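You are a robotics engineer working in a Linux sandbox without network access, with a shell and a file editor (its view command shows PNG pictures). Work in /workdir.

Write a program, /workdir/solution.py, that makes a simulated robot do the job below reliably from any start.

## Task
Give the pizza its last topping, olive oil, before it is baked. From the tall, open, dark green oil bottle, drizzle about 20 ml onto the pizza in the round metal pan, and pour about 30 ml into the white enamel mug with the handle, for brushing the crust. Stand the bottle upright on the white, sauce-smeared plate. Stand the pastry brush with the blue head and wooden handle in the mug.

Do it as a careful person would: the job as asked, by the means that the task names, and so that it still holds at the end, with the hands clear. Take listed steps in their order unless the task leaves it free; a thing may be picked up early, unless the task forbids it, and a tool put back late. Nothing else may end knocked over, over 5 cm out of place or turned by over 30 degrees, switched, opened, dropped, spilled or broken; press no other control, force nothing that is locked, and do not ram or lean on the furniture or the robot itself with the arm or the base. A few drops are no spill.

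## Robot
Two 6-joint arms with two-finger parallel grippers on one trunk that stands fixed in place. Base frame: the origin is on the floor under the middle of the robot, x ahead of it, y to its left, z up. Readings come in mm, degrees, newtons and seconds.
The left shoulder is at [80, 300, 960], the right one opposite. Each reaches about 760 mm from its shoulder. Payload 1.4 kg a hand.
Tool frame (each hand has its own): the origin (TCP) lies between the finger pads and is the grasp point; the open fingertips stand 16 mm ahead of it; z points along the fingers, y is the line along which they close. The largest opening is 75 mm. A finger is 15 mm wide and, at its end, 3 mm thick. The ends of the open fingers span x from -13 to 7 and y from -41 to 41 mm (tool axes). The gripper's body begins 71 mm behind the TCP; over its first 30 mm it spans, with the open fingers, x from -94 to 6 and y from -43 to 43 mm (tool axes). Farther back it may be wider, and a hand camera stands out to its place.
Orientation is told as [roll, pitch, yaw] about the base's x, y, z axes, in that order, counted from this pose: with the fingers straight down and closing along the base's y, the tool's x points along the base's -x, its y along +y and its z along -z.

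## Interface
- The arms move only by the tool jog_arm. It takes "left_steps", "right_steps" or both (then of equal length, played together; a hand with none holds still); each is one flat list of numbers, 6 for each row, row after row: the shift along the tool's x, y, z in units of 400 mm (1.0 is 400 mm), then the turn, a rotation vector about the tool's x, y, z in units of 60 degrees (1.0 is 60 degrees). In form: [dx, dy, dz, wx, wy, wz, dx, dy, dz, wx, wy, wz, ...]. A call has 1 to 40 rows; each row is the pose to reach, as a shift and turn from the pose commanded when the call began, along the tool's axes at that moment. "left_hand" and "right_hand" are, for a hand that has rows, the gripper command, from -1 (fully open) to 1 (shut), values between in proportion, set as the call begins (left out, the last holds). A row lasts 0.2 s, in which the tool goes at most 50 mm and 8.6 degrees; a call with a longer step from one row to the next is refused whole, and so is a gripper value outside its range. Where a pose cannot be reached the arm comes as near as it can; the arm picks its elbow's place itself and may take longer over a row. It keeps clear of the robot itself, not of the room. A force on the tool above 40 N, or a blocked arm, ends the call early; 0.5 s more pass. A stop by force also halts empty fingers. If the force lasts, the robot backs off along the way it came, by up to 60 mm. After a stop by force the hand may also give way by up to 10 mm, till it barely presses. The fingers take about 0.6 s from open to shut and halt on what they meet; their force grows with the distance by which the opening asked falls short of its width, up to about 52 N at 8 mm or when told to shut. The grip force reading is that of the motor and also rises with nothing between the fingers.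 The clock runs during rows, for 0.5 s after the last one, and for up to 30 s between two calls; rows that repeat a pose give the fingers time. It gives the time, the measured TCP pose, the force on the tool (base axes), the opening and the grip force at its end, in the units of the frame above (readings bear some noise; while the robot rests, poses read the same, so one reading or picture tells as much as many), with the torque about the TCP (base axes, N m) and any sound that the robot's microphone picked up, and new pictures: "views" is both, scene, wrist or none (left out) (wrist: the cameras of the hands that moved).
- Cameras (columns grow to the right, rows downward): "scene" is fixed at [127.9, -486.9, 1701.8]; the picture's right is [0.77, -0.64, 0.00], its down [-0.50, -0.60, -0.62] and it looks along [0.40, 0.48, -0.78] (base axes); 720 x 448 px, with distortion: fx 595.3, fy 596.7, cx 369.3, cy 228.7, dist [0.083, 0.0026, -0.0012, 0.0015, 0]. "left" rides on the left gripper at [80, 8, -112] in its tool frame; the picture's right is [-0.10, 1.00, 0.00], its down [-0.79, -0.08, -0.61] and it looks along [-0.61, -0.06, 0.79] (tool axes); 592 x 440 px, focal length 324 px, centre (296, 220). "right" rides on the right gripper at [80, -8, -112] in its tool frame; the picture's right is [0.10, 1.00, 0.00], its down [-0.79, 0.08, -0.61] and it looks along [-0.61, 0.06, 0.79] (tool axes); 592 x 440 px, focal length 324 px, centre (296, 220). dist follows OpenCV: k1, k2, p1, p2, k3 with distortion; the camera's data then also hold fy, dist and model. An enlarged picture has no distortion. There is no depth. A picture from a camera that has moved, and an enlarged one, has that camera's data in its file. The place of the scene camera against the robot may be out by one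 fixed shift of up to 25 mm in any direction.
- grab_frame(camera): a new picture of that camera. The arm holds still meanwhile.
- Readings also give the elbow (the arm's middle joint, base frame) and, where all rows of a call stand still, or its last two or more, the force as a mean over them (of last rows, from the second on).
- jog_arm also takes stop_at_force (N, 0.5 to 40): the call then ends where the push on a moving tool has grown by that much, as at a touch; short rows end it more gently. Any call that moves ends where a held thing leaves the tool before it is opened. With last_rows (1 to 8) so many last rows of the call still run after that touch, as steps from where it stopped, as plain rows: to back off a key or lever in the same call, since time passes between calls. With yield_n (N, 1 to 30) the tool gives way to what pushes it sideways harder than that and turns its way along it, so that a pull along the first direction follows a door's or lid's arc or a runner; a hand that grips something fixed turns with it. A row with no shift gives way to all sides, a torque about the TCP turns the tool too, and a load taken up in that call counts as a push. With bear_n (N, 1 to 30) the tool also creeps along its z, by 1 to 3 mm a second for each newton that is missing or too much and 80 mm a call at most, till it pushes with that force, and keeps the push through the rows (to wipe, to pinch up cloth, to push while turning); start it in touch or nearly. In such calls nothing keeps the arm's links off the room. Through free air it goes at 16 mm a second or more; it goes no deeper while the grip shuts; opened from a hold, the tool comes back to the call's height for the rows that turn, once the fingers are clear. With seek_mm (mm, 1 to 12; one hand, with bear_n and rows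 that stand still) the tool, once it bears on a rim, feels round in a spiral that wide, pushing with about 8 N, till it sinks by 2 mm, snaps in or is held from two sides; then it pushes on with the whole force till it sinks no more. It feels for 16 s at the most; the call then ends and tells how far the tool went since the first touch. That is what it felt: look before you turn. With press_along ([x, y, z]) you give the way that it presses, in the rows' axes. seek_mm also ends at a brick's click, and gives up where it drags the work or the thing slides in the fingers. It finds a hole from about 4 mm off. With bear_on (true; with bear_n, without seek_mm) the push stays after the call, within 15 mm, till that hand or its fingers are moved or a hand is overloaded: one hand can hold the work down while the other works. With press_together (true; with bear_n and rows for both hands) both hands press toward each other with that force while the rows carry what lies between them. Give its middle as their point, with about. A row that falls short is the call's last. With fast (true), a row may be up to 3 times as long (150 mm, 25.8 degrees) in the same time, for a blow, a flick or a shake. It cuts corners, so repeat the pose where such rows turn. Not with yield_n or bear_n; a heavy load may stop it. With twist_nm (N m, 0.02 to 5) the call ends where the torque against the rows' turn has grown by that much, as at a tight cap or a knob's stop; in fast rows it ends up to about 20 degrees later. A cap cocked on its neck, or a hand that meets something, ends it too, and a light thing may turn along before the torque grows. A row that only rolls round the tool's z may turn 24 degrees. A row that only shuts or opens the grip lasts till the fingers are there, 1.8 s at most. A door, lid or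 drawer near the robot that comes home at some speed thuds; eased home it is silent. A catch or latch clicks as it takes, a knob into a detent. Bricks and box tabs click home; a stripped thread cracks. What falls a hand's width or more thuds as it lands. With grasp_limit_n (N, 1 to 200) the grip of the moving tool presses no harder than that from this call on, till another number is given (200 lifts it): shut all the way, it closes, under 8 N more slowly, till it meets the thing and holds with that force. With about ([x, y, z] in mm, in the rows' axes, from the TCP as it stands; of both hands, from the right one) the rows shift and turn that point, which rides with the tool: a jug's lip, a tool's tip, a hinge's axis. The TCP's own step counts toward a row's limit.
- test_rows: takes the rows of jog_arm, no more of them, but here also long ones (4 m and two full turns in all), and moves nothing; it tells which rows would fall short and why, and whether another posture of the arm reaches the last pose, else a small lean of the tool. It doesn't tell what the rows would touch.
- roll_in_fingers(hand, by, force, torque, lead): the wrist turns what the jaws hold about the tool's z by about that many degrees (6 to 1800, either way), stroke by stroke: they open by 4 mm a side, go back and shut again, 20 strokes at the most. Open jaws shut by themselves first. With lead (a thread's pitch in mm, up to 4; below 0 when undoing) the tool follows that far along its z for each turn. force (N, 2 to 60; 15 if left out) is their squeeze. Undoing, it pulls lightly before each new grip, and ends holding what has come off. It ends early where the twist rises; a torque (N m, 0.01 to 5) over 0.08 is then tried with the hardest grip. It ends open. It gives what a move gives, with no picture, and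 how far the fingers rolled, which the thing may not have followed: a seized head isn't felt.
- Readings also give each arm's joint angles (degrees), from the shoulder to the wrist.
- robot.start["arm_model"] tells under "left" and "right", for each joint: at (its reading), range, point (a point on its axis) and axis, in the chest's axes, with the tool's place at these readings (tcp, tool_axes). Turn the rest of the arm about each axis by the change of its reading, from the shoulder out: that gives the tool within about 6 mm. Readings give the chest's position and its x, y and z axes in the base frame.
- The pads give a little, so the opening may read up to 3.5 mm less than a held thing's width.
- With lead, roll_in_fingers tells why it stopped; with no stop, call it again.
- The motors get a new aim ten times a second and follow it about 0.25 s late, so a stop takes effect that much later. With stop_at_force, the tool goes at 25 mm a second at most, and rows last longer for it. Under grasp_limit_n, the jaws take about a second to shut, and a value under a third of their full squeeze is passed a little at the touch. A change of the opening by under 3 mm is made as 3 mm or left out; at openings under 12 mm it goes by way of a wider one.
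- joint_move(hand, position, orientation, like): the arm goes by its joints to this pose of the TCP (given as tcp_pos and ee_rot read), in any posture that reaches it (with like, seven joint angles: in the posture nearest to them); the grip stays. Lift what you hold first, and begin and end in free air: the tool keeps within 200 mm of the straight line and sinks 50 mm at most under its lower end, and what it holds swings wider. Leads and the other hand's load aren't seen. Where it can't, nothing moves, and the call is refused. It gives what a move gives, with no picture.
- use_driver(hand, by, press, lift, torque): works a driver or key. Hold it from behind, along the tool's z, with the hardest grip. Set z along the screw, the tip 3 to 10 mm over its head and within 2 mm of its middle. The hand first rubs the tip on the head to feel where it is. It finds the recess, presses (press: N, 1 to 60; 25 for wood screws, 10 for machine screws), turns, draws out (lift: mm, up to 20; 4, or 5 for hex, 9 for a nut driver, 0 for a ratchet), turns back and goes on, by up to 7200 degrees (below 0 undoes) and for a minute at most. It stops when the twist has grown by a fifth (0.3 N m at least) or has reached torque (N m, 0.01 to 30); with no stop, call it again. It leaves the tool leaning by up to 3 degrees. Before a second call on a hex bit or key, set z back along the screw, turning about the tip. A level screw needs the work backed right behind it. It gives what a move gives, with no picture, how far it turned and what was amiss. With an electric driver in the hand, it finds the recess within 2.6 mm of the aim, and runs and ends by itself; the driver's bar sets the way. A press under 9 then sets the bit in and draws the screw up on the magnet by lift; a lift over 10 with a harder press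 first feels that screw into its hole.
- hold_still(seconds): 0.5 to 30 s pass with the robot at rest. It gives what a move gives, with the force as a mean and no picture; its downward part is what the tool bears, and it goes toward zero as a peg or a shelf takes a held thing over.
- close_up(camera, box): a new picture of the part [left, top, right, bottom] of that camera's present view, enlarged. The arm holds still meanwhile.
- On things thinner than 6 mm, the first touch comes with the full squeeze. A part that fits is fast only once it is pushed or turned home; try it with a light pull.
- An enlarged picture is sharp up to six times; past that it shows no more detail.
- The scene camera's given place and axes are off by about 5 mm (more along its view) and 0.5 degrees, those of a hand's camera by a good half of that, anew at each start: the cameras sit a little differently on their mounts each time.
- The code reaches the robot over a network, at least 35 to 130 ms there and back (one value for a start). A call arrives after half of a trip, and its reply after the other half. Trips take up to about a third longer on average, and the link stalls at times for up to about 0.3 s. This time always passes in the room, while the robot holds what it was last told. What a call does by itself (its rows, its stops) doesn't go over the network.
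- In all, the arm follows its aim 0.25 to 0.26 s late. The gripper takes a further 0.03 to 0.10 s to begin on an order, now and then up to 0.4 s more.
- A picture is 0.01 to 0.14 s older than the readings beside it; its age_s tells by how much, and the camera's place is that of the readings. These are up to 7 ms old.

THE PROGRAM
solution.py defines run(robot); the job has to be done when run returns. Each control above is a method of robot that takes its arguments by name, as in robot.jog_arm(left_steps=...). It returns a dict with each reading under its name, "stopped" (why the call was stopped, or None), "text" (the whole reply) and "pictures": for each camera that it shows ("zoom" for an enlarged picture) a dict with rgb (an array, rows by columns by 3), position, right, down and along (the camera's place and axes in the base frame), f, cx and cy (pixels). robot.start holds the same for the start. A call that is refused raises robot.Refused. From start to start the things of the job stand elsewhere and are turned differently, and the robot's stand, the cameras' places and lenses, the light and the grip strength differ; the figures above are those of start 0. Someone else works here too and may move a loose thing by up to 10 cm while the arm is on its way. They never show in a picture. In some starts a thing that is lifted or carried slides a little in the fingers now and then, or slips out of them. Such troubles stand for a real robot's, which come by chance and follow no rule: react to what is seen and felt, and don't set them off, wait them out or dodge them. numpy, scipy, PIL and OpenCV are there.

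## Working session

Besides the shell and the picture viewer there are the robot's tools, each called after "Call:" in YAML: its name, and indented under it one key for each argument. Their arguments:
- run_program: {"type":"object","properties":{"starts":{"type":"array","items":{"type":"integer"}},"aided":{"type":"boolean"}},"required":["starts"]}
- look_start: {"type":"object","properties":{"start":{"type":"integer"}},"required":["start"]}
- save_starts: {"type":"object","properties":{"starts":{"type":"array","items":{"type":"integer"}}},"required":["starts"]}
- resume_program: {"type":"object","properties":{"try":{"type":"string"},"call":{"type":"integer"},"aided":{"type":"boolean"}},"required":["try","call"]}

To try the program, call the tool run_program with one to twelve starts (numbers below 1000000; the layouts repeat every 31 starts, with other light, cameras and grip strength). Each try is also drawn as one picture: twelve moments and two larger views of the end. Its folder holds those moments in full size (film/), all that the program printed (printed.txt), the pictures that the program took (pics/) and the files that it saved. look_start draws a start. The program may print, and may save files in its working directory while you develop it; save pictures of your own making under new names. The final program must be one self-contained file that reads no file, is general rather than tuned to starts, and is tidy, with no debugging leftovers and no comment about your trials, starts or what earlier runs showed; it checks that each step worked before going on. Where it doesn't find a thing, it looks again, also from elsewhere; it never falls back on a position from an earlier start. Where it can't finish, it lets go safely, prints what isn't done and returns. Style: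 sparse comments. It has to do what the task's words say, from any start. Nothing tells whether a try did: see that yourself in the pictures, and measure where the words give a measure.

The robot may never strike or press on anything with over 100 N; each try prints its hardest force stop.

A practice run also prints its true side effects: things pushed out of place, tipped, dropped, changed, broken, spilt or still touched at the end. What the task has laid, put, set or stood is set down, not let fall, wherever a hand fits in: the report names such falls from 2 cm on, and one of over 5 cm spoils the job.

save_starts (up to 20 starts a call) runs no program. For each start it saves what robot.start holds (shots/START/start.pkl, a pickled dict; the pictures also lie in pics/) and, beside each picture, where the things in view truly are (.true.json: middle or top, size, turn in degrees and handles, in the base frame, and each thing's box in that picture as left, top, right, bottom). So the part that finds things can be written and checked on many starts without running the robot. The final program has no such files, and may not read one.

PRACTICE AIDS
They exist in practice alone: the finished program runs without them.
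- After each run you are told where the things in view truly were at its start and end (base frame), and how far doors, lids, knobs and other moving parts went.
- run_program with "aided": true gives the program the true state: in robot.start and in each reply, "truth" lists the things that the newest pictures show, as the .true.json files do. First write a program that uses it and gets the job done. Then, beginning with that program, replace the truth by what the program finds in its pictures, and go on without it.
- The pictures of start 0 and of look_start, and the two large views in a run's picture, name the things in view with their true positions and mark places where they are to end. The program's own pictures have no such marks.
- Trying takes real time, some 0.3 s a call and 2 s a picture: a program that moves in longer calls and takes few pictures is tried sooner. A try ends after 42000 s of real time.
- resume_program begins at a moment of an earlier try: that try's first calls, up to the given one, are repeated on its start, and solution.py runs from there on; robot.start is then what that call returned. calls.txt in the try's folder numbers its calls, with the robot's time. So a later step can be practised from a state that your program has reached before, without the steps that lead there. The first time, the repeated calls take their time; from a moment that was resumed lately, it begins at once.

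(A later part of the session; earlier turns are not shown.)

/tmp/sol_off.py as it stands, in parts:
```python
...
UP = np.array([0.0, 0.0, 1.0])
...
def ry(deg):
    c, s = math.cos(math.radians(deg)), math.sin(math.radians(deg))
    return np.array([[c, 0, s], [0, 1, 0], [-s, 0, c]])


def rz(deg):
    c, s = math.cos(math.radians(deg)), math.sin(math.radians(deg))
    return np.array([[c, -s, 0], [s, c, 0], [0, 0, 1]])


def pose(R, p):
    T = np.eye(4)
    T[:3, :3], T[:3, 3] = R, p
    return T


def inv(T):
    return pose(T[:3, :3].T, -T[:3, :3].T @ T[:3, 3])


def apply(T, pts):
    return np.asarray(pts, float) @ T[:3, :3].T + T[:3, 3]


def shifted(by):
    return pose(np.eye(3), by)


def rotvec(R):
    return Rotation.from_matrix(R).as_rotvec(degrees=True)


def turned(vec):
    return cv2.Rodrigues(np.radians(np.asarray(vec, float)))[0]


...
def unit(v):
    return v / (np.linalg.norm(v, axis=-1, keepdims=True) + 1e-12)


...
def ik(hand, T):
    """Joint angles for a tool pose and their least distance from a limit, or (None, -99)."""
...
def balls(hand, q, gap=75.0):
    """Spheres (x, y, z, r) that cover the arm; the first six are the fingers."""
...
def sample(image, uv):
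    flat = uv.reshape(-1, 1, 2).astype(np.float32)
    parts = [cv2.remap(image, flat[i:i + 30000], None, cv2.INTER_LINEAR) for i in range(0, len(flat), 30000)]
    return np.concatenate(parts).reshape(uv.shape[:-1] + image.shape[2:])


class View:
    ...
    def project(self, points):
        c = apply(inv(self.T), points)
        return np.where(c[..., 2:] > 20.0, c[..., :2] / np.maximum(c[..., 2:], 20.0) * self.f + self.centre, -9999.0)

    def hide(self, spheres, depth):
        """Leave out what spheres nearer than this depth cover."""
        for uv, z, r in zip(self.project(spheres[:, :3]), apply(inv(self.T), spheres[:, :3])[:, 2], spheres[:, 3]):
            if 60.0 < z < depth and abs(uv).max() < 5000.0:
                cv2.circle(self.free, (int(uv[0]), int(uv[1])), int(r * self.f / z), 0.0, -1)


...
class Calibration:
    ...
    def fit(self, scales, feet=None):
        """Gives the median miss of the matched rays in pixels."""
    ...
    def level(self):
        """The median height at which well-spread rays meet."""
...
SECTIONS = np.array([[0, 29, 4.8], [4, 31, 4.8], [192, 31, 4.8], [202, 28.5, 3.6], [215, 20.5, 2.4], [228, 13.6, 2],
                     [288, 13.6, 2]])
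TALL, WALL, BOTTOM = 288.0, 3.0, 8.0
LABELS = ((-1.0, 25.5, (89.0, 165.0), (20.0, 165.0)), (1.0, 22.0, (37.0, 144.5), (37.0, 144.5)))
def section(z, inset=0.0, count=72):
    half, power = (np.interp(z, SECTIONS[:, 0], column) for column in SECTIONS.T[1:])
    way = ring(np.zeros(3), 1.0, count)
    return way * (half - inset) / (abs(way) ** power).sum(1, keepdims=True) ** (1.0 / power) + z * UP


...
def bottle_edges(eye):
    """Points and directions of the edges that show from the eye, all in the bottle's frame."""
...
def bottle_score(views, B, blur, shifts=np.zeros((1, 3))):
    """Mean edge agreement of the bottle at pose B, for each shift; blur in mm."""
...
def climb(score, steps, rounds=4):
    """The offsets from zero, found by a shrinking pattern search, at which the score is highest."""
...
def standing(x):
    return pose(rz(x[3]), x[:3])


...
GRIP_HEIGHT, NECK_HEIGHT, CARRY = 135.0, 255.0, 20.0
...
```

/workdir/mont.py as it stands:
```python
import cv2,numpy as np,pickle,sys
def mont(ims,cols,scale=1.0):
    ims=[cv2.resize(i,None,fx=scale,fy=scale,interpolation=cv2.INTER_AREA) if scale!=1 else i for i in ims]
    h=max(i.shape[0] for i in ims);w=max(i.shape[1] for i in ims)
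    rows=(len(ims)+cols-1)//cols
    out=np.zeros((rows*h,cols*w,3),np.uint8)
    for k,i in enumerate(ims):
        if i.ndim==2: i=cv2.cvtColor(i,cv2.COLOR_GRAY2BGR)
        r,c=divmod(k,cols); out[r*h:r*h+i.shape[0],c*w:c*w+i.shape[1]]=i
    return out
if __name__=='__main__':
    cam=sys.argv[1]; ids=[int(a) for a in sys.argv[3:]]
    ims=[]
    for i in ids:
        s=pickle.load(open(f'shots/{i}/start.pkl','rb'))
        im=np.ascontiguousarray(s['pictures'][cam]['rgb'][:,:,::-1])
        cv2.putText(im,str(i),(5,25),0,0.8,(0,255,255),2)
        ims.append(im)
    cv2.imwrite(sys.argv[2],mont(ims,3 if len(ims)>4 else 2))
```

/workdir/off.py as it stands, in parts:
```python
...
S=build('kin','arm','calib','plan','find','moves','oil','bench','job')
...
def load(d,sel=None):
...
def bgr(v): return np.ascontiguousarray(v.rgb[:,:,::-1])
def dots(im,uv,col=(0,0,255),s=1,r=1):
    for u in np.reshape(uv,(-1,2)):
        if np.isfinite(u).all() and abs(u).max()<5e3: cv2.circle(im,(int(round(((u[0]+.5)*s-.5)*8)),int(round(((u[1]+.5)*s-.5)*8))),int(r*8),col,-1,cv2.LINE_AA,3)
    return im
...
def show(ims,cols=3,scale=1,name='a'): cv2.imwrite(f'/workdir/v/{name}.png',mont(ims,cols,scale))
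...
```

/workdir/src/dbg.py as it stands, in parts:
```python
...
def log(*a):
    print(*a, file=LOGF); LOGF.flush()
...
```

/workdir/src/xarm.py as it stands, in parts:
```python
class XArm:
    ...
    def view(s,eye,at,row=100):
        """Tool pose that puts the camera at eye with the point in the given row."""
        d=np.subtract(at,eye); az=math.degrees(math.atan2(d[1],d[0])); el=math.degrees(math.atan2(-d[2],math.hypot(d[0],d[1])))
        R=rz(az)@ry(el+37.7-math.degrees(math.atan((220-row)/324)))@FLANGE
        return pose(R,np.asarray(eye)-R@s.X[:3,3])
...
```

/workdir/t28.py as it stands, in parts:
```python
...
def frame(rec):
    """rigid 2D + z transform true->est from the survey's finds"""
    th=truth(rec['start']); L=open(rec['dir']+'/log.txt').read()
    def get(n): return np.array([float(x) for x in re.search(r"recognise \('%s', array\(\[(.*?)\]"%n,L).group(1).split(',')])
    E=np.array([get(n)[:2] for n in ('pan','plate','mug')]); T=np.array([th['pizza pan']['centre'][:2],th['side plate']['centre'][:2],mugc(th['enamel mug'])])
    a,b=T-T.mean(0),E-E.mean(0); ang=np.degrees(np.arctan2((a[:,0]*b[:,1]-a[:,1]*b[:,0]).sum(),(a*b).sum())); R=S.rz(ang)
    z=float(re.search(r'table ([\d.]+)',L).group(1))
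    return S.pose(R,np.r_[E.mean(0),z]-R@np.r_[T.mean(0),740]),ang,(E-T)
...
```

View /workdir/v/a.png

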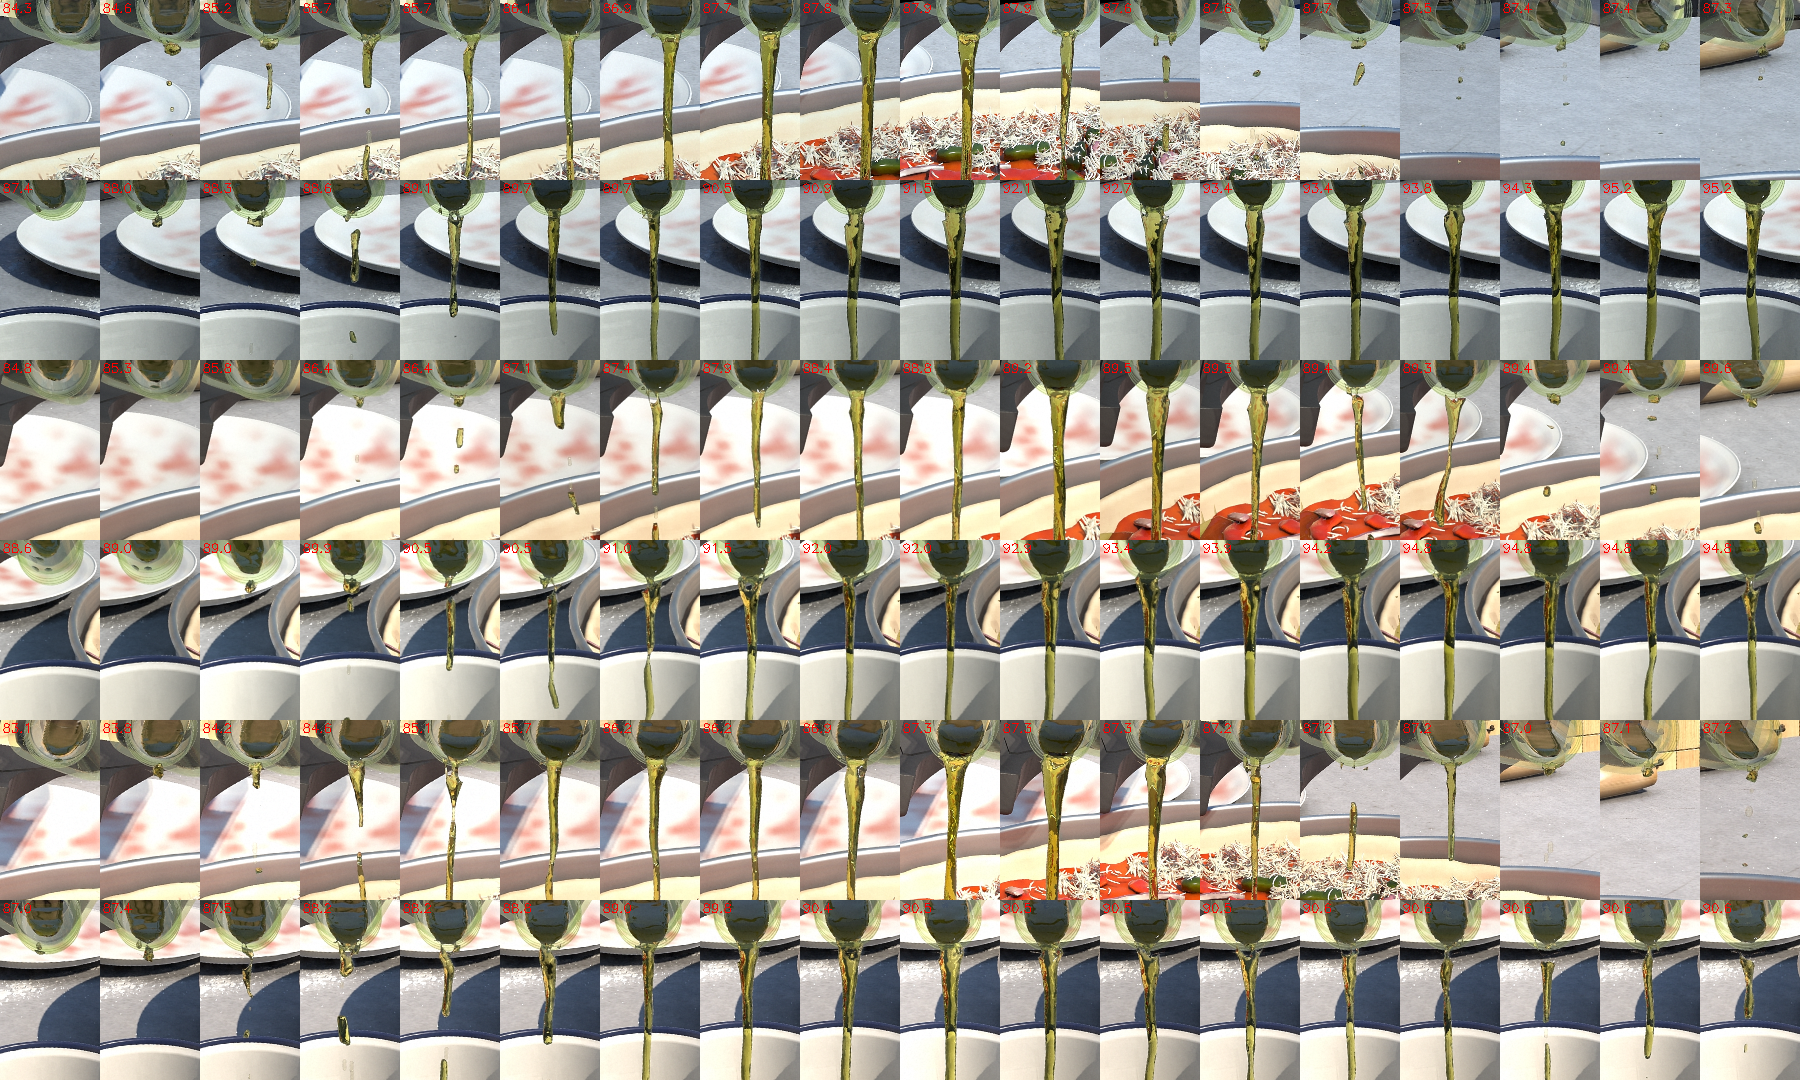

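```bash
cd /workdir; cat > src/oil.py <<'E'


CELLS = np.array([[x, y, z] for z in np.arange(BOTTOM + 1.0, TALL, 2.0)
                  for half, power in [[np.interp(z, SECTIONS[:, 0], column) for column in SECTIONS.T[1:]]]
                  for x in np.arange(-29.0, 30.0, 2.0) for y in np.arange(-29.0, 30.0, 2.0)
                  if abs(x) ** power + abs(y) ** power < (half - WALL) ** power])
MOUTH = 10.0


def volume_under(up, height):
    """Millilitres in the bottle below a level plane; up is the vertical in the bottle's frame."""
    return 0.008 * np.clip((height - CELLS @ up) / 2.0 + 0.5, 0.0, 1.0).sum()


def onset_tilt(volume, spin):
    """The tilt at which this much oil reaches the lip."""
    tilts = np.arange(100.0, 45.0, -1.0)
    ups = [(ry(tilt) @ rz(spin))[2] for tilt in tilts]
    return float(np.interp(volume, [volume_under(up, TALL * up[2] - MOUTH * math.hypot(*up[:2])) for up in ups], tilts))


def fit_held(views, B, labels):
    """The pose and score of a held bottle near B, whose y is the fingers' closing line: it slides and turns about that."""
    moved = lambda x: B @ shifted(GRIP_HEIGHT * UP + x[:3]) @ pose(turned(x[3:]), np.zeros(3)) @ shifted(-GRIP_HEIGHT * UP)
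    slides = np.array(list(itertools.product(range(-9, 10, 3), (-3, 0, 3), range(-36, 16, 3))), float)
    starts = []
    for turn in np.arange(-12.0, 13.0, 3.0):
        score = bottle_score(views, moved(np.array([0, 0, 0, 0, turn, 0])) @ labels, 2.0, slides @ B[:3, :3].T)
        score -= 0.001 * np.linalg.norm(slides, axis=1) + 0.002 * abs(turn)
        starts.append((score.max(), np.r_[slides[score.argmax()], 0.0, turn, 0.0]))
    fits = []
    for _, x in sorted(starts, key=lambda start: -start[0])[:2]:
        for blur in (2.0, 0.9, 0.4):
            def agreement(step):
                y = x + step
                return bottle_score(views, moved(y) @ labels, blur)[0] - 0.004 * ((y[[1, 3, 5]] / [3.0, 0.7, 1.2]) ** 2).sum()
            step, score = climb(agreement, blur * np.array([1.0, 1.0, 1.0, 0.3, 0.5, 0.5]), 3)
            x = x + step
        fits.append((moved(x), score))
    return max(fits, key=lambda fit: fit[1])


def level_profile(view, B, levels):
    """How much of the bright line that the oil's edge draws on the near wall shows at each level."""
    eye, up = apply(inv(B), view.T[:3, 3]), B[2, :3]
    rings = np.array([section(z, WALL, 180) for z in levels])
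    rings[..., 2] -= rings[..., :2] @ up[:2] / up[2]
    normals = unit(np.cross(np.roll(rings, -1, 1) - np.roll(rings, 1, 1), UP))
    open_ = (normals * unit((eye - rings) * [1, 1, 0])).sum(2) > 0.3
    glass = rings + unit(eye - rings) * 1.4 * WALL
    for side, half, _, (_, top) in LABELS:
        open_ &= (side * glass[..., 1] < 0.0) | (abs(glass[..., 0]) > half + 1.5) | (glass[..., 2] > top + 3.0)
    pixel = view.f / np.linalg.norm(eye - rings[len(rings) // 2].mean(0))
    grey = cv2.GaussianBlur(view.log[..., 0], (0, 0), max(0.6, 0.2 * pixel))
    below, on, above = (sample(grey, view.project(apply(B, rings + rise * UP))) for rise in (-1.2, 0.0, 1.2))
    open_ &= sample(view.free, view.project(apply(B, rings))) > 0.99
    ridge = np.clip(on - np.maximum(below, above), 0.0, 0.15) / 0.15
    return (ridge * open_).sum(1) / (open_.sum(1) + 5.0)
E
cat > t30.py <<'E'
from off import *
ims=[]
for st in sys.argv[1:]:
    rec,A,V=load(st)
    for n,k in [(n,k) for t,n,k in rec['notes'] if t=='gauge']:
        Bl=k['B']; z=k['tool'][:3,2]; q=round(np.degrees(np.arctan2(*(Bl[:3,:3].T@z)[[1,0]]))/90); face=S.standing([0,0,0,90*q]); B=Bl@face; labels=S.inv(face)
        hq=S.ik('right',k['tool'])[0]; sp=S.balls('right',hq,61.5)
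        for v in V[n:n+4]: v.hide(sp,S.apply(S.inv(v.T),S.apply(B,[0,0,150]))[2])
        t=time.time(); C,s=S.fit_held(V[n:n+2],B,labels); D=S.inv(B)@C
        L=np.arange(60,215,.2); o=[]
        for v in V[n+1:n+4]:
            p=S.level_profile(v,C@labels,L); i=p.argmax(); m=abs(L-L[i])<1; far=abs(L-L[i])>2.5
            o.append('%.2f (%.2f/%.2f)'%((p[m]**2@L[m])/(p[m]**2).sum(),p[i],p[far].max()))
        print(st,q,S.apply(D,[0,0,135])-[0,0,135],S.rotvec(D[:3,:3]).round(2),'%.2f t%.1f'%(s,time.time()-t),*o)
        v=V[n+1]; im=bgr(v)*(0.6+0.4*v.free[...,None]); im=im.astype(np.uint8); P,_=S.bottle_edges(S.apply(S.inv(C@labels),v.T[:3,3]))
        dots(im,v.project(S.apply(C@labels,P)),r=1.3); p=S.level_profile(v,C@labels,L); dots(im,v.project(S.apply(C@labels,S.section(L[p.argmax()],3,36))),(255,255,0),r=1.2); ims.append(im)
show([ims[i] for i in (0,1,3,4,6,7)],3,1)
E
python t30.py 0 1 19
```

```text
0 1 [ 2.  -3.7 -6.2] [0.3 0.1 0.5] 0.29 t1.3 153.07 (0.63/0.18) 153.10 (0.67/0.44) 153.06 (0.67/0.44)
0 1 [-0.5 -3.  -7.6] [-0.1  0.8 -0.2] 0.30 t1.3 112.01 (0.90/0.25) 135.37 (0.58/0.20) 135.38 (0.58/0.20)
0 1 [  1.2  -4.  -15.3] [-0.  -0.2 -0.4] 0.25 t1.3 142.54 (0.17/0.08) 142.46 (0.50/0.17) 142.44 (0.50/0.17)
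1 -1 [-2.2 -4.2 -0.5] [ 0.1 -0.8  2.4] 0.33 t1.2 127.93 (0.40/0.37) 127.91 (0.62/0.37) 127.87 (0.62/0.37)
1 -1 [-2.4 -4.5 -1.4] [-0.2 -0.3  2.2] 0.34 t1.4 102.04 (0.88/0.35) 127.63 (0.58/0.17) 127.66 (0.61/0.17)
1 -1 [-2.8 -3.8 -2.3] [-0.3 -0.5  1.8] 0.33 t1.3 128.46 (0.36/0.18) 128.46 (0.60/0.19) 128.46 (0.62/0.18)
19 0 [-3.2 -3.4  0.7] [-0.5  0.1  2.3] 0.35 t1.4 169.82 (0.55/0.07) 169.77 (0.55/0.07) 169.63 (0.53/0.08)
19 0 [-4.  -3.2 -1.5] [-0.3  0.2  1.9] 0.35 t1.5 122.60 (0.64/0.07) 125.73 (0.08/0.07) 125.69 (0.07/0.07)
19 0 [-1.9 -0.2 -1.1] [-0.4 -0.   1.8] 0.35 t1.6 83.22 (0.30/0.07) 137.51 (0.07/0.07) 137.56 (0.07/0.07)
```

View /workdir/v/a.png

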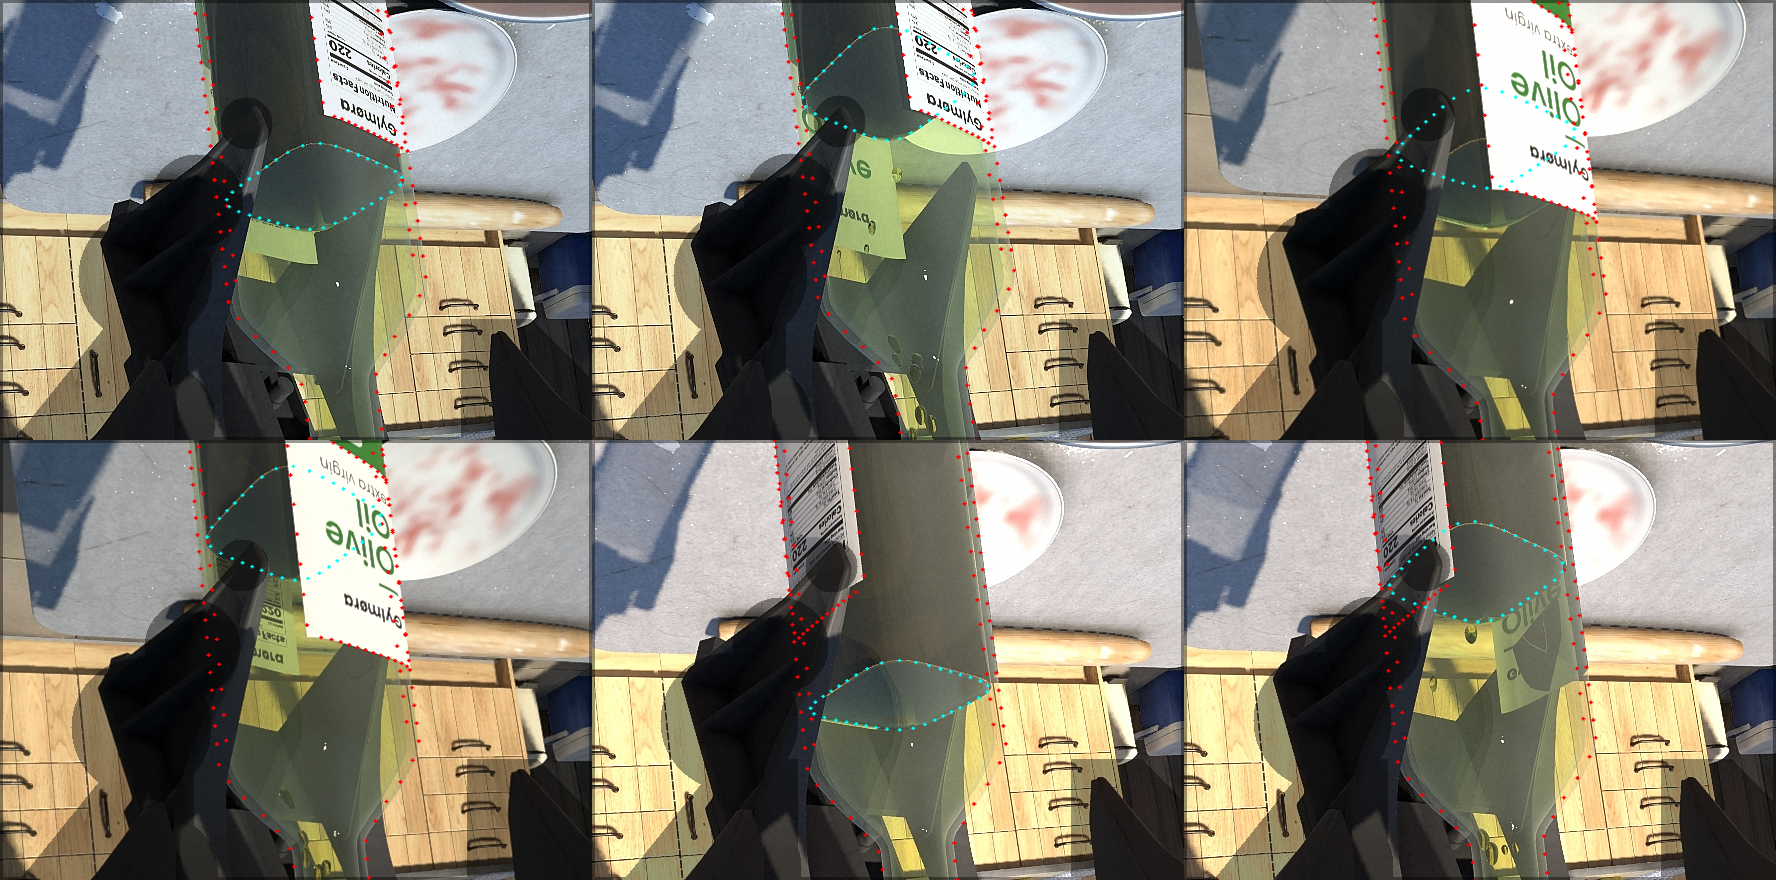

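```bash
cd /workdir; ls; wc -l src/*.py; cat mk.sh
```

```text
ba.py
dev.py
lst.py
mk.sh
mm.py
mont.py
off.py
pics
runs
shots
solution.py
src
start0
t0.py
t1.py
t10.py
t11.py
t12.py
t13.py
t14.py
t15.py
t16.py
t17.py
t18.py
t19.py
t2.py
t20.py
t21.py
t22.py
t23.py
t24.py
t25.py
t26.py
t27.py
t28.py
t29.py
t3.py
t30.py
t4.py
t5.py
t6.py
t7.py
t8.py
t9.py
v
  193 src/arm.py
  160 src/bench.py
  131 src/calib.py
   37 src/dbg.py
  292 src/find.py
  224 src/job.py
  152 src/kin.py
  189 src/moves.py
   58 src/oil.py
   79 src/plan.py
   32 src/x1.py
   33 src/x2.py
   35 src/x3.py
   48 src/x4.py
   74 src/x5.py
   40 src/xarm.py
   36 src/xlib.py
   20 src/xplan.py
 1833 total
#!/bin/bash
cd /workdir/src; cat "$@" > ../solution.py; python -c "import ast;ast.parse(open('/workdir/solution.py').read())"; wc -l ../solution.py
```

```bash
cd /workdir; cat src/kin.py src/arm.py
```

```text
import contextlib
import functools
import itertools
import math

import cv2
import numpy as np
from scipy.spatial.transform import Rotation

UP = np.array([0.0, 0.0, 1.0])
SIDE = {"left": -1.0, "right": 1.0}
LIMITS = np.array([[-146, 171], [-86, 116], [19, 173], [-87, 87], [6, 174], [-117, 117]], float)
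UPPER, FORE, WRIST = 264.0, (245.0, 60.0), 74.0
HAND = np.array([44.0, 0.0, 166.3])
FLANGE = np.array([[0.0, 0.0, 1.0], [0.0, 1.0, 0.0], [-1.0, 0.0, 0.0]])
DOWN = np.diag([-1.0, 1.0, -1.0])


def rx(deg):
    c, s = math.cos(math.radians(deg)), math.sin(math.radians(deg))
    return np.array([[1, 0, 0], [0, c, -s], [0, s, c]])


def ry(deg):
    c, s = math.cos(math.radians(deg)), math.sin(math.radians(deg))
    return np.array([[c, 0, s], [0, 1, 0], [-s, 0, c]])


def rz(deg):
    c, s = math.cos(math.radians(deg)), math.sin(math.radians(deg))
    return np.array([[c, -s, 0], [s, c, 0], [0, 0, 1]])


def pose(R, p):
    T = np.eye(4)
    T[:3, :3], T[:3, 3] = R, p
    return T


def inv(T):
    return pose(T[:3, :3].T, -T[:3, :3].T @ T[:3, 3])


def apply(T, pts):
    return np.asarray(pts, float) @ T[:3, :3].T + T[:3, 3]


def shifted(by):
    return pose(np.eye(3), by)


def rotvec(R):
    return Rotation.from_matrix(R).as_rotvec(degrees=True)


def turned(vec):
    return cv2.Rodrigues(np.radians(np.asarray(vec, float)))[0]


def angle(A, B):
    return math.degrees(math.acos(min(1.0, max(-1.0, ((A[:3, :3] * B[:3, :3]).sum() - 1.0) / 2.0))))


def unit(v):
    return v / (np.linalg.norm(v, axis=-1, keepdims=True) + 1e-12)


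def between(a, b, step):
    count = int(abs(b - a).max() / step) + 1
    return a + np.outer(np.arange(1, count + 1) / count, b - a)


def wrap(deg):
    return (deg + 180.0) % 360.0 - 180.0


def shoulder_of(hand):
    return np.array([60.0, -300.0 * SIDE[hand], 960.0])


def chain(hand, q):
    """The tool's pose and the points shoulder, elbow, wrist, wrist's middle."""
    s = SIDE[hand]
    R = rz(s * q[0])
    shoulder = shoulder_of(hand) + 20.0 * R[:, 0]
    elbow = shoulder + UPPER * (R @ ry(q[1]))[:, 2]
    wrist = elbow + R @ ry(q[1] + q[2] - 90) @ [FORE[0], 0.0, FORE[1]]
    R = R @ ry(q[1] + q[2] - 90 + q[3])
    middle = wrist + WRIST * R[:, 0]
    R = R @ rz(s * (90 - q[4])) @ rx(s * q[5]) @ FLANGE
    return pose(R, middle + R @ HAND), np.array([shoulder, elbow, wrist, middle])


def fk(hand, q):
    return chain(hand, q)[0]


def ik(hand, T):
    """Joint angles for a tool pose and their least distance from a limit, or (None, -99)."""
    s = SIDE[hand]
    R = T[:3, :3]
    w = T[:3, 3] - R @ HAND - shoulder_of(hand)
    yaw = math.degrees(math.atan2(w[1], w[0]))
    z = rz(-yaw) @ R[:, 2]
    pitch = math.atan2(-z[2], z[0])
    if pitch < -math.pi / 2:
        pitch += 2 * math.pi
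    swing = math.degrees(math.asin(min(1.0, max(-1.0, z[1]))))
    r = math.hypot(w[0], w[1]) - 20.0 - WRIST * math.cos(pitch)
    h = w[2] + WRIST * math.sin(pitch)
    d, fore = math.hypot(r, h), math.hypot(*FORE)
    if not 30.0 < d < UPPER + fore:
        return None, -99.0
    lean = math.degrees(math.atan2(r, h) - math.acos((UPPER**2 + d * d - fore**2) / (2 * UPPER * d)))
    inner = math.degrees(math.acos((UPPER**2 + fore**2 - d * d) / (2 * UPPER * fore)))
    bend = 180.0 - inner + math.degrees(math.atan2(FORE[1], FORE[0]))
    pitch = math.degrees(pitch)
    M = (rz(yaw) @ ry(pitch) @ rz(swing)).T @ R @ FLANGE.T
    roll = math.degrees(math.atan2(M[2, 1], M[1, 1]))
    q = np.array([s * yaw, lean, bend, pitch - (lean + bend - 90), 90 - s * swing, s * roll])
    return q, spare(q)


def spare(q):
    return min((q - LIMITS[:, 0]).min(), (LIMITS[:, 1] - q).min())


def balls(hand, q, gap=75.0):
    """Spheres (x, y, z, r) that cover the arm; the first six are the fingers."""
    T, (shoulder, elbow, wrist, middle) = chain(hand, q)
    g, side = gap / 2, -8.0 * SIDE[hand]
    tool = np.array([[-3, g + 2, 8, 9], [-3, -g - 2, 8, 9], [-12, g + 8, -22, 17], [-12, -g - 8, -22, 17],
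                     [-20, g + 14, -56, 26], [-20, -g - 14, -56, 26], [-72, g + 14, -76, 22], [-72, -g - 14, -76, 22],
                     [-70, 20, -94, 26], [-70, -20, -94, 26], [-18, 20, -94, 26], [-18, -20, -94, 26],
                     [-44, 0, -130, 40], [-44, 0, -170, 42], [30, side, -120, 14], [55, side, -117, 14],
                     [86, side, -120, 24]], float)
    up = np.cross(middle - wrist, rz(SIDE[hand] * q[0])[:, 1]) / WRIST
    links = [[*(middle + 50 * up), 42], [*(wrist + 40 * up + 0.5 * (middle - wrist)), 40], [*wrist, 48]]
    links += [[*(elbow + k * (wrist - elbow)), 52] for k in (0.75, 0.5, 0.25, 0.0)]
    links += [[*(shoulder + k * (elbow - shoulder)), 45] for k in (0.25, 0.5, 0.75)]
    return np.vstack([np.c_[apply(T, tool[:, :3]), tool[:, 3]], links])


def levers(hand, q, point):
    """How far the point (base frame) rises for a turn of each joint, in m per radian."""
    s = SIDE[hand]
    T, (shoulder, elbow, wrist, middle) = chain(hand, q)
    across = rz(s * q[0])[:, 1]
    up = np.cross(middle - wrist, across) / WRIST
    axes = np.array([s * UP, across, across, across, -s * up, s * T[:3, 2]])
    on = np.array([shoulder, shoulder, elbow, wrist, middle, middle])
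    return np.cross(axes, point - on)[:, 2] / 1000.0


FRICTION = np.array([0.15, 0.55, 0.5, 0.45, 0.4, 0.3])
STIFFNESS = np.array([80.0, 80.0, 80.0, 13.0, 14.0, 14.0])
FLEX = np.array([0.0, 0.03, 0.03, 0.5, 0.5, 0.5])
FOCAL, WIDTH, HEIGHT = 324.4, 592, 440
FINGERS = np.array([[45, 340], [190, 160], [228, 160], [228, 300], [365, 300], [365, 160], [400, 160],
                    [560, 320], [592, 440], [0, 440]], float)


class Failure(Exception):
    pass


def sample(image, uv):
    flat = uv.reshape(-1, 1, 2).astype(np.float32)
    parts = [cv2.remap(image, flat[i:i + 30000], None, cv2.INTER_LINEAR) for i in range(0, len(flat), 30000)]
    return np.concatenate(parts).reshape(uv.shape[:-1] + image.shape[2:])


class View:
    """A hand camera's picture with its corrected pose T."""

    def __init__(self, arm, picture):
        self.arm, self.q = arm, arm.read.copy()
        self.rgb, self.f = np.asarray(picture["rgb"]), float(picture["f"])
        self.centre = np.array([picture["cx"], picture["cy"]], float) - 0.5
        u, _, v = np.linalg.svd(np.array([picture["right"], picture["down"], picture["along"]], float).T)
        self.told = pose(u @ v, picture["position"])
        self.T = arm.camera(self.q, self.told, arm.error)
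        self.log = np.log(self.rgb.astype(np.float32) + 12.0)
        self.fields, self.free = {}, np.zeros(self.rgb.shape[:2], np.float32)
        self.free[3:-3, 3:-3] = 1.0
        outline = (FINGERS - [WIDTH / 2, HEIGHT / 2]) * self.f / FOCAL + self.centre
        cv2.fillPoly(self.free, [outline.astype(np.int32)], 0.0)

    def project(self, points):
        c = apply(inv(self.T), points)
        return np.where(c[..., 2:] > 20.0, c[..., :2] / np.maximum(c[..., 2:], 20.0) * self.f + self.centre, -9999.0)

    def hide(self, spheres, depth):
        """Leave out what spheres nearer than this depth cover."""
        for uv, z, r in zip(self.project(spheres[:, :3]), apply(inv(self.T), spheres[:, :3])[:, 2], spheres[:, 3]):
            if 60.0 < z < depth and abs(uv).max() < 5000.0:
                cv2.circle(self.free, (int(uv[0]), int(uv[1])), int(r * self.f / z), 0.0, -1)


class Arm:
    """Moves one soft arm along true joint angles, making up for offsets, friction and load."""

    def __init__(self, robot, hand):
        self.robot, self.hand = robot, hand
        self.take(robot.start)
        self.sent, self.ordered = self.told, self.read.copy()
        # Six joint offsets, the camera's turn and shift on its mount, the shift of the arm's base.
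        self.error = np.zeros(15)
        self.weight, self.centre, self.held = 0.0, np.zeros(3), np.zeros((0, 4))
        self.lead, self.trim = np.zeros(6), np.zeros(6)
        self.aim = self.joints()
        self.mount = inv(self.told) @ View(self, robot.start["pictures"][hand]).told

    def take(self, reply):
        get = lambda name: np.array(reply[f"{self.hand}_{name}"], float)
        self.told = pose(Rotation.from_euler("xyz", get("ee_rot"), degrees=True).as_matrix() @ DOWN, get("tcp_pos"))
        self.read, self.gap, self.clock = np.delete(get("joint angles"), 2), float(get("finger_gap")), reply["clock"]

    def hold(self, inside, shape, weight, centre):
        self.weight, self.centre = weight, apply(inside, centre * UP)
        self.held = np.c_[apply(inside, shape[:, :3]), shape[:, 3]]

    def weigh(self):
        """Take the load from how far the joints sag."""
        give = levers(self.hand, self.aim, apply(fk(self.hand, self.aim), self.centre)) / STIFFNESS
        self.weight = max(0.0, float(np.radians(self.ordered - self.lead - self.read) @ give / (give @ give)))
        self.trim = np.zeros(6)

    def burden(self, q):
        """Torques with which the load pulls at the joints."""
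        if not self.weight:
            return np.zeros(6)
        return -self.weight * levers(self.hand, q, apply(fk(self.hand, q), self.centre))

    def offsets(self, q, error):
        own = -9.0 * levers(self.hand, q, apply(fk(self.hand, q), [-44.0, 0.0, -120.0]))
        return error[:6] + FLEX * (own * [0, 3, 2, 1, 1, 1] + self.burden(q))

    def correction(self, q, error):
        return shifted(error[12:]) @ fk(self.hand, q + self.offsets(q, error)) @ inv(fk(self.hand, q))

    def camera(self, q, told, error):
        return self.correction(q, error) @ told @ pose(turned(error[6:9]), error[9:12])

    def joints(self):
        return self.read + self.offsets(self.read, self.error)

    def tool(self):
        return self.correction(self.read, self.error) @ self.told

    def pose_at(self, q):
        return shifted(self.error[12:]) @ fk(self.hand, q)

    def motors(self, q):
        return q - self.offsets(q, self.error) - np.degrees(self.burden(q) / STIFFNESS)

    def solve(self, T):
        """True joint angles for a tool pose, and the degrees that the motors have to spare."""
        q, room = ik(self.hand, shifted(-self.error[12:]) @ T)
        if room < -8.0:
            return None, -99.0
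        return q, min(spare(q - self.error[:6]), spare(self.motors(q)))

    def spheres(self, q, gap=None):
        own = balls(self.hand, q, self.gap if gap is None else gap)
        both = np.vstack([np.c_[apply(fk(self.hand, q), self.held[:, :3]), self.held[:, 3]], own]) if len(self.held) else own
        return both + [*self.error[12:], 0.0]

    def send(self, orders, **options):
        poses = [fk(self.hand, np.clip(q, LIMITS[:, 0], LIMITS[:, 1])) for q in orders]
        steps = []
        for T in poses:
            D = inv(self.sent) @ T
            steps += [*(D[:3, 3] / 400.0), *(rotvec(D[:3, :3]) / 60.0)]
        reply = self.robot.jog_arm(**{f"{self.hand}_steps": [float(v) for v in steps]}, **options)
        self.take(reply)
        self.sent, self.ordered = poses[-1], orders[-1]
        if reply["stopped"]:
            self.anchor()
            raise Failure(f"the {self.hand} arm was stopped: {reply['stopped']}")

    def anchor(self):
        """Make the commanded pose known again after a stop."""
        self.aim, self.lead, self.trim = self.joints(), np.zeros(6), np.zeros(6)
        self.ordered = np.clip(self.motors(self.aim), LIMITS[:, 0], LIMITS[:, 1])
        self.sent = fk(self.hand, self.ordered)
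        angles = Rotation.from_matrix(self.sent[:3, :3] @ DOWN).as_euler("xyz", degrees=True)
        self.take(self.robot.joint_move(hand=self.hand, position=self.sent[:3, 3].tolist(), orientation=angles.tolist(),
                                        like=np.insert(self.ordered, 2, 0.0).tolist()))

    def follow(self, path, speed=1.0, ease=3, rest=0):
        """Go through the joint waypoints; at speed 1 a row is 30 mm or 5 degrees."""
        dense = np.array([self.aim] + [q for a, b in zip([self.aim, *path], path) for q in between(a, b, 2.0)])
        poses = [fk(self.hand, q) for q in dense]
        cost = [max(np.linalg.norm(b[:3, 3] - a[:3, 3]) / 30.0, angle(a, b) / 5.0) for a, b in zip(poses, poses[1:])]
        time = np.r_[0.0, np.cumsum(np.maximum(cost, abs(np.diff(dense, axis=0)).max(1) / 7.0 + 1e-9))] / speed
        stops = np.linspace(0.0, time[-1], int(time[-1]) + 2)[1:]
        rows = np.array([np.interp(stops, time, column) for column in dense.T]).T
        for part in np.array_split(rows, len(rows) // (40 - ease - rest) + 1):
            orders = [self.ordered] * (ease - 1)
            for q in part:
                self.lead = np.clip(self.lead + 3.0 * (q - self.aim), -FRICTION, FRICTION)
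                self.trim = self.trim * math.exp(-abs(q - self.aim).max() / 40.0)
                self.aim = q
                orders.append(self.motors(q) + self.lead + self.trim)
            orders += [orders[-1]] * (ease - 1 + rest)
            self.send([np.mean(orders[i:i + ease], axis=0) for i in range(len(orders) - ease + 1)])

    def line(self, start, end):
        """Joint waypoints on a straight line between two tool poses, or None."""
        turn = rotvec(start[:3, :3].T @ end[:3, :3])
        count = int(max(np.linalg.norm(end[:3, 3] - start[:3, 3]) / 20.0, np.linalg.norm(turn) / 8.0)) + 1
        path = [self.solve(pose(start[:3, :3] @ turned(turn * t), start[:3, 3] * (1 - t) + end[:3, 3] * t))
                for t in np.arange(1, count + 1) / count]
        return [q for q, _ in path] if min(room for _, room in path) >= 0.0 else None

    def glide(self, T, **options):
        path = self.line(self.pose_at(self.aim), T)
        if path is None:
            raise Failure(f"the {self.hand} arm cannot reach {T[:3, 3].round()}")
        self.follow(path, **options)

    def miss(self):
        return self.pose_at(self.aim)[:3, 3] - self.tool()[:3, 3]

    def settle(self, within=1.5, tries=4):
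        for _ in range(tries):
            off = self.aim - self.joints()
            if np.linalg.norm(self.miss()) < within and abs(off).max() < within / 2.0:
                break
            self.trim = np.clip(self.trim + 0.9 * off * (abs(off) > 0.08), -4.0, 4.0)
            self.follow([self.aim], ease=2)

    def open(self, width, rows=4, **options):
        self.send([self.ordered] * rows, **{f"{self.hand}_hand": 1.0 - 2.0 * width / 75.0}, **options)

    def look(self, point=None, zoom=1.0):
        if zoom <= 1.0:
            return View(self, self.robot.grab_frame(camera=self.hand)["pictures"][self.hand])
        c = apply(inv(self.camera(self.read, self.told @ self.mount, self.error)), point)
        size = np.array([WIDTH, HEIGHT])
        half = np.round(size / 2.0 / zoom)
        middle = np.clip(np.round(c[:2] / c[2] * FOCAL + size / 2.0), half, size - half)
        box = [int(v) for v in (*(middle - half), *(middle + half))]
        return View(self, self.robot.close_up(camera=self.hand, box=box)["pictures"]["zoom"])
```

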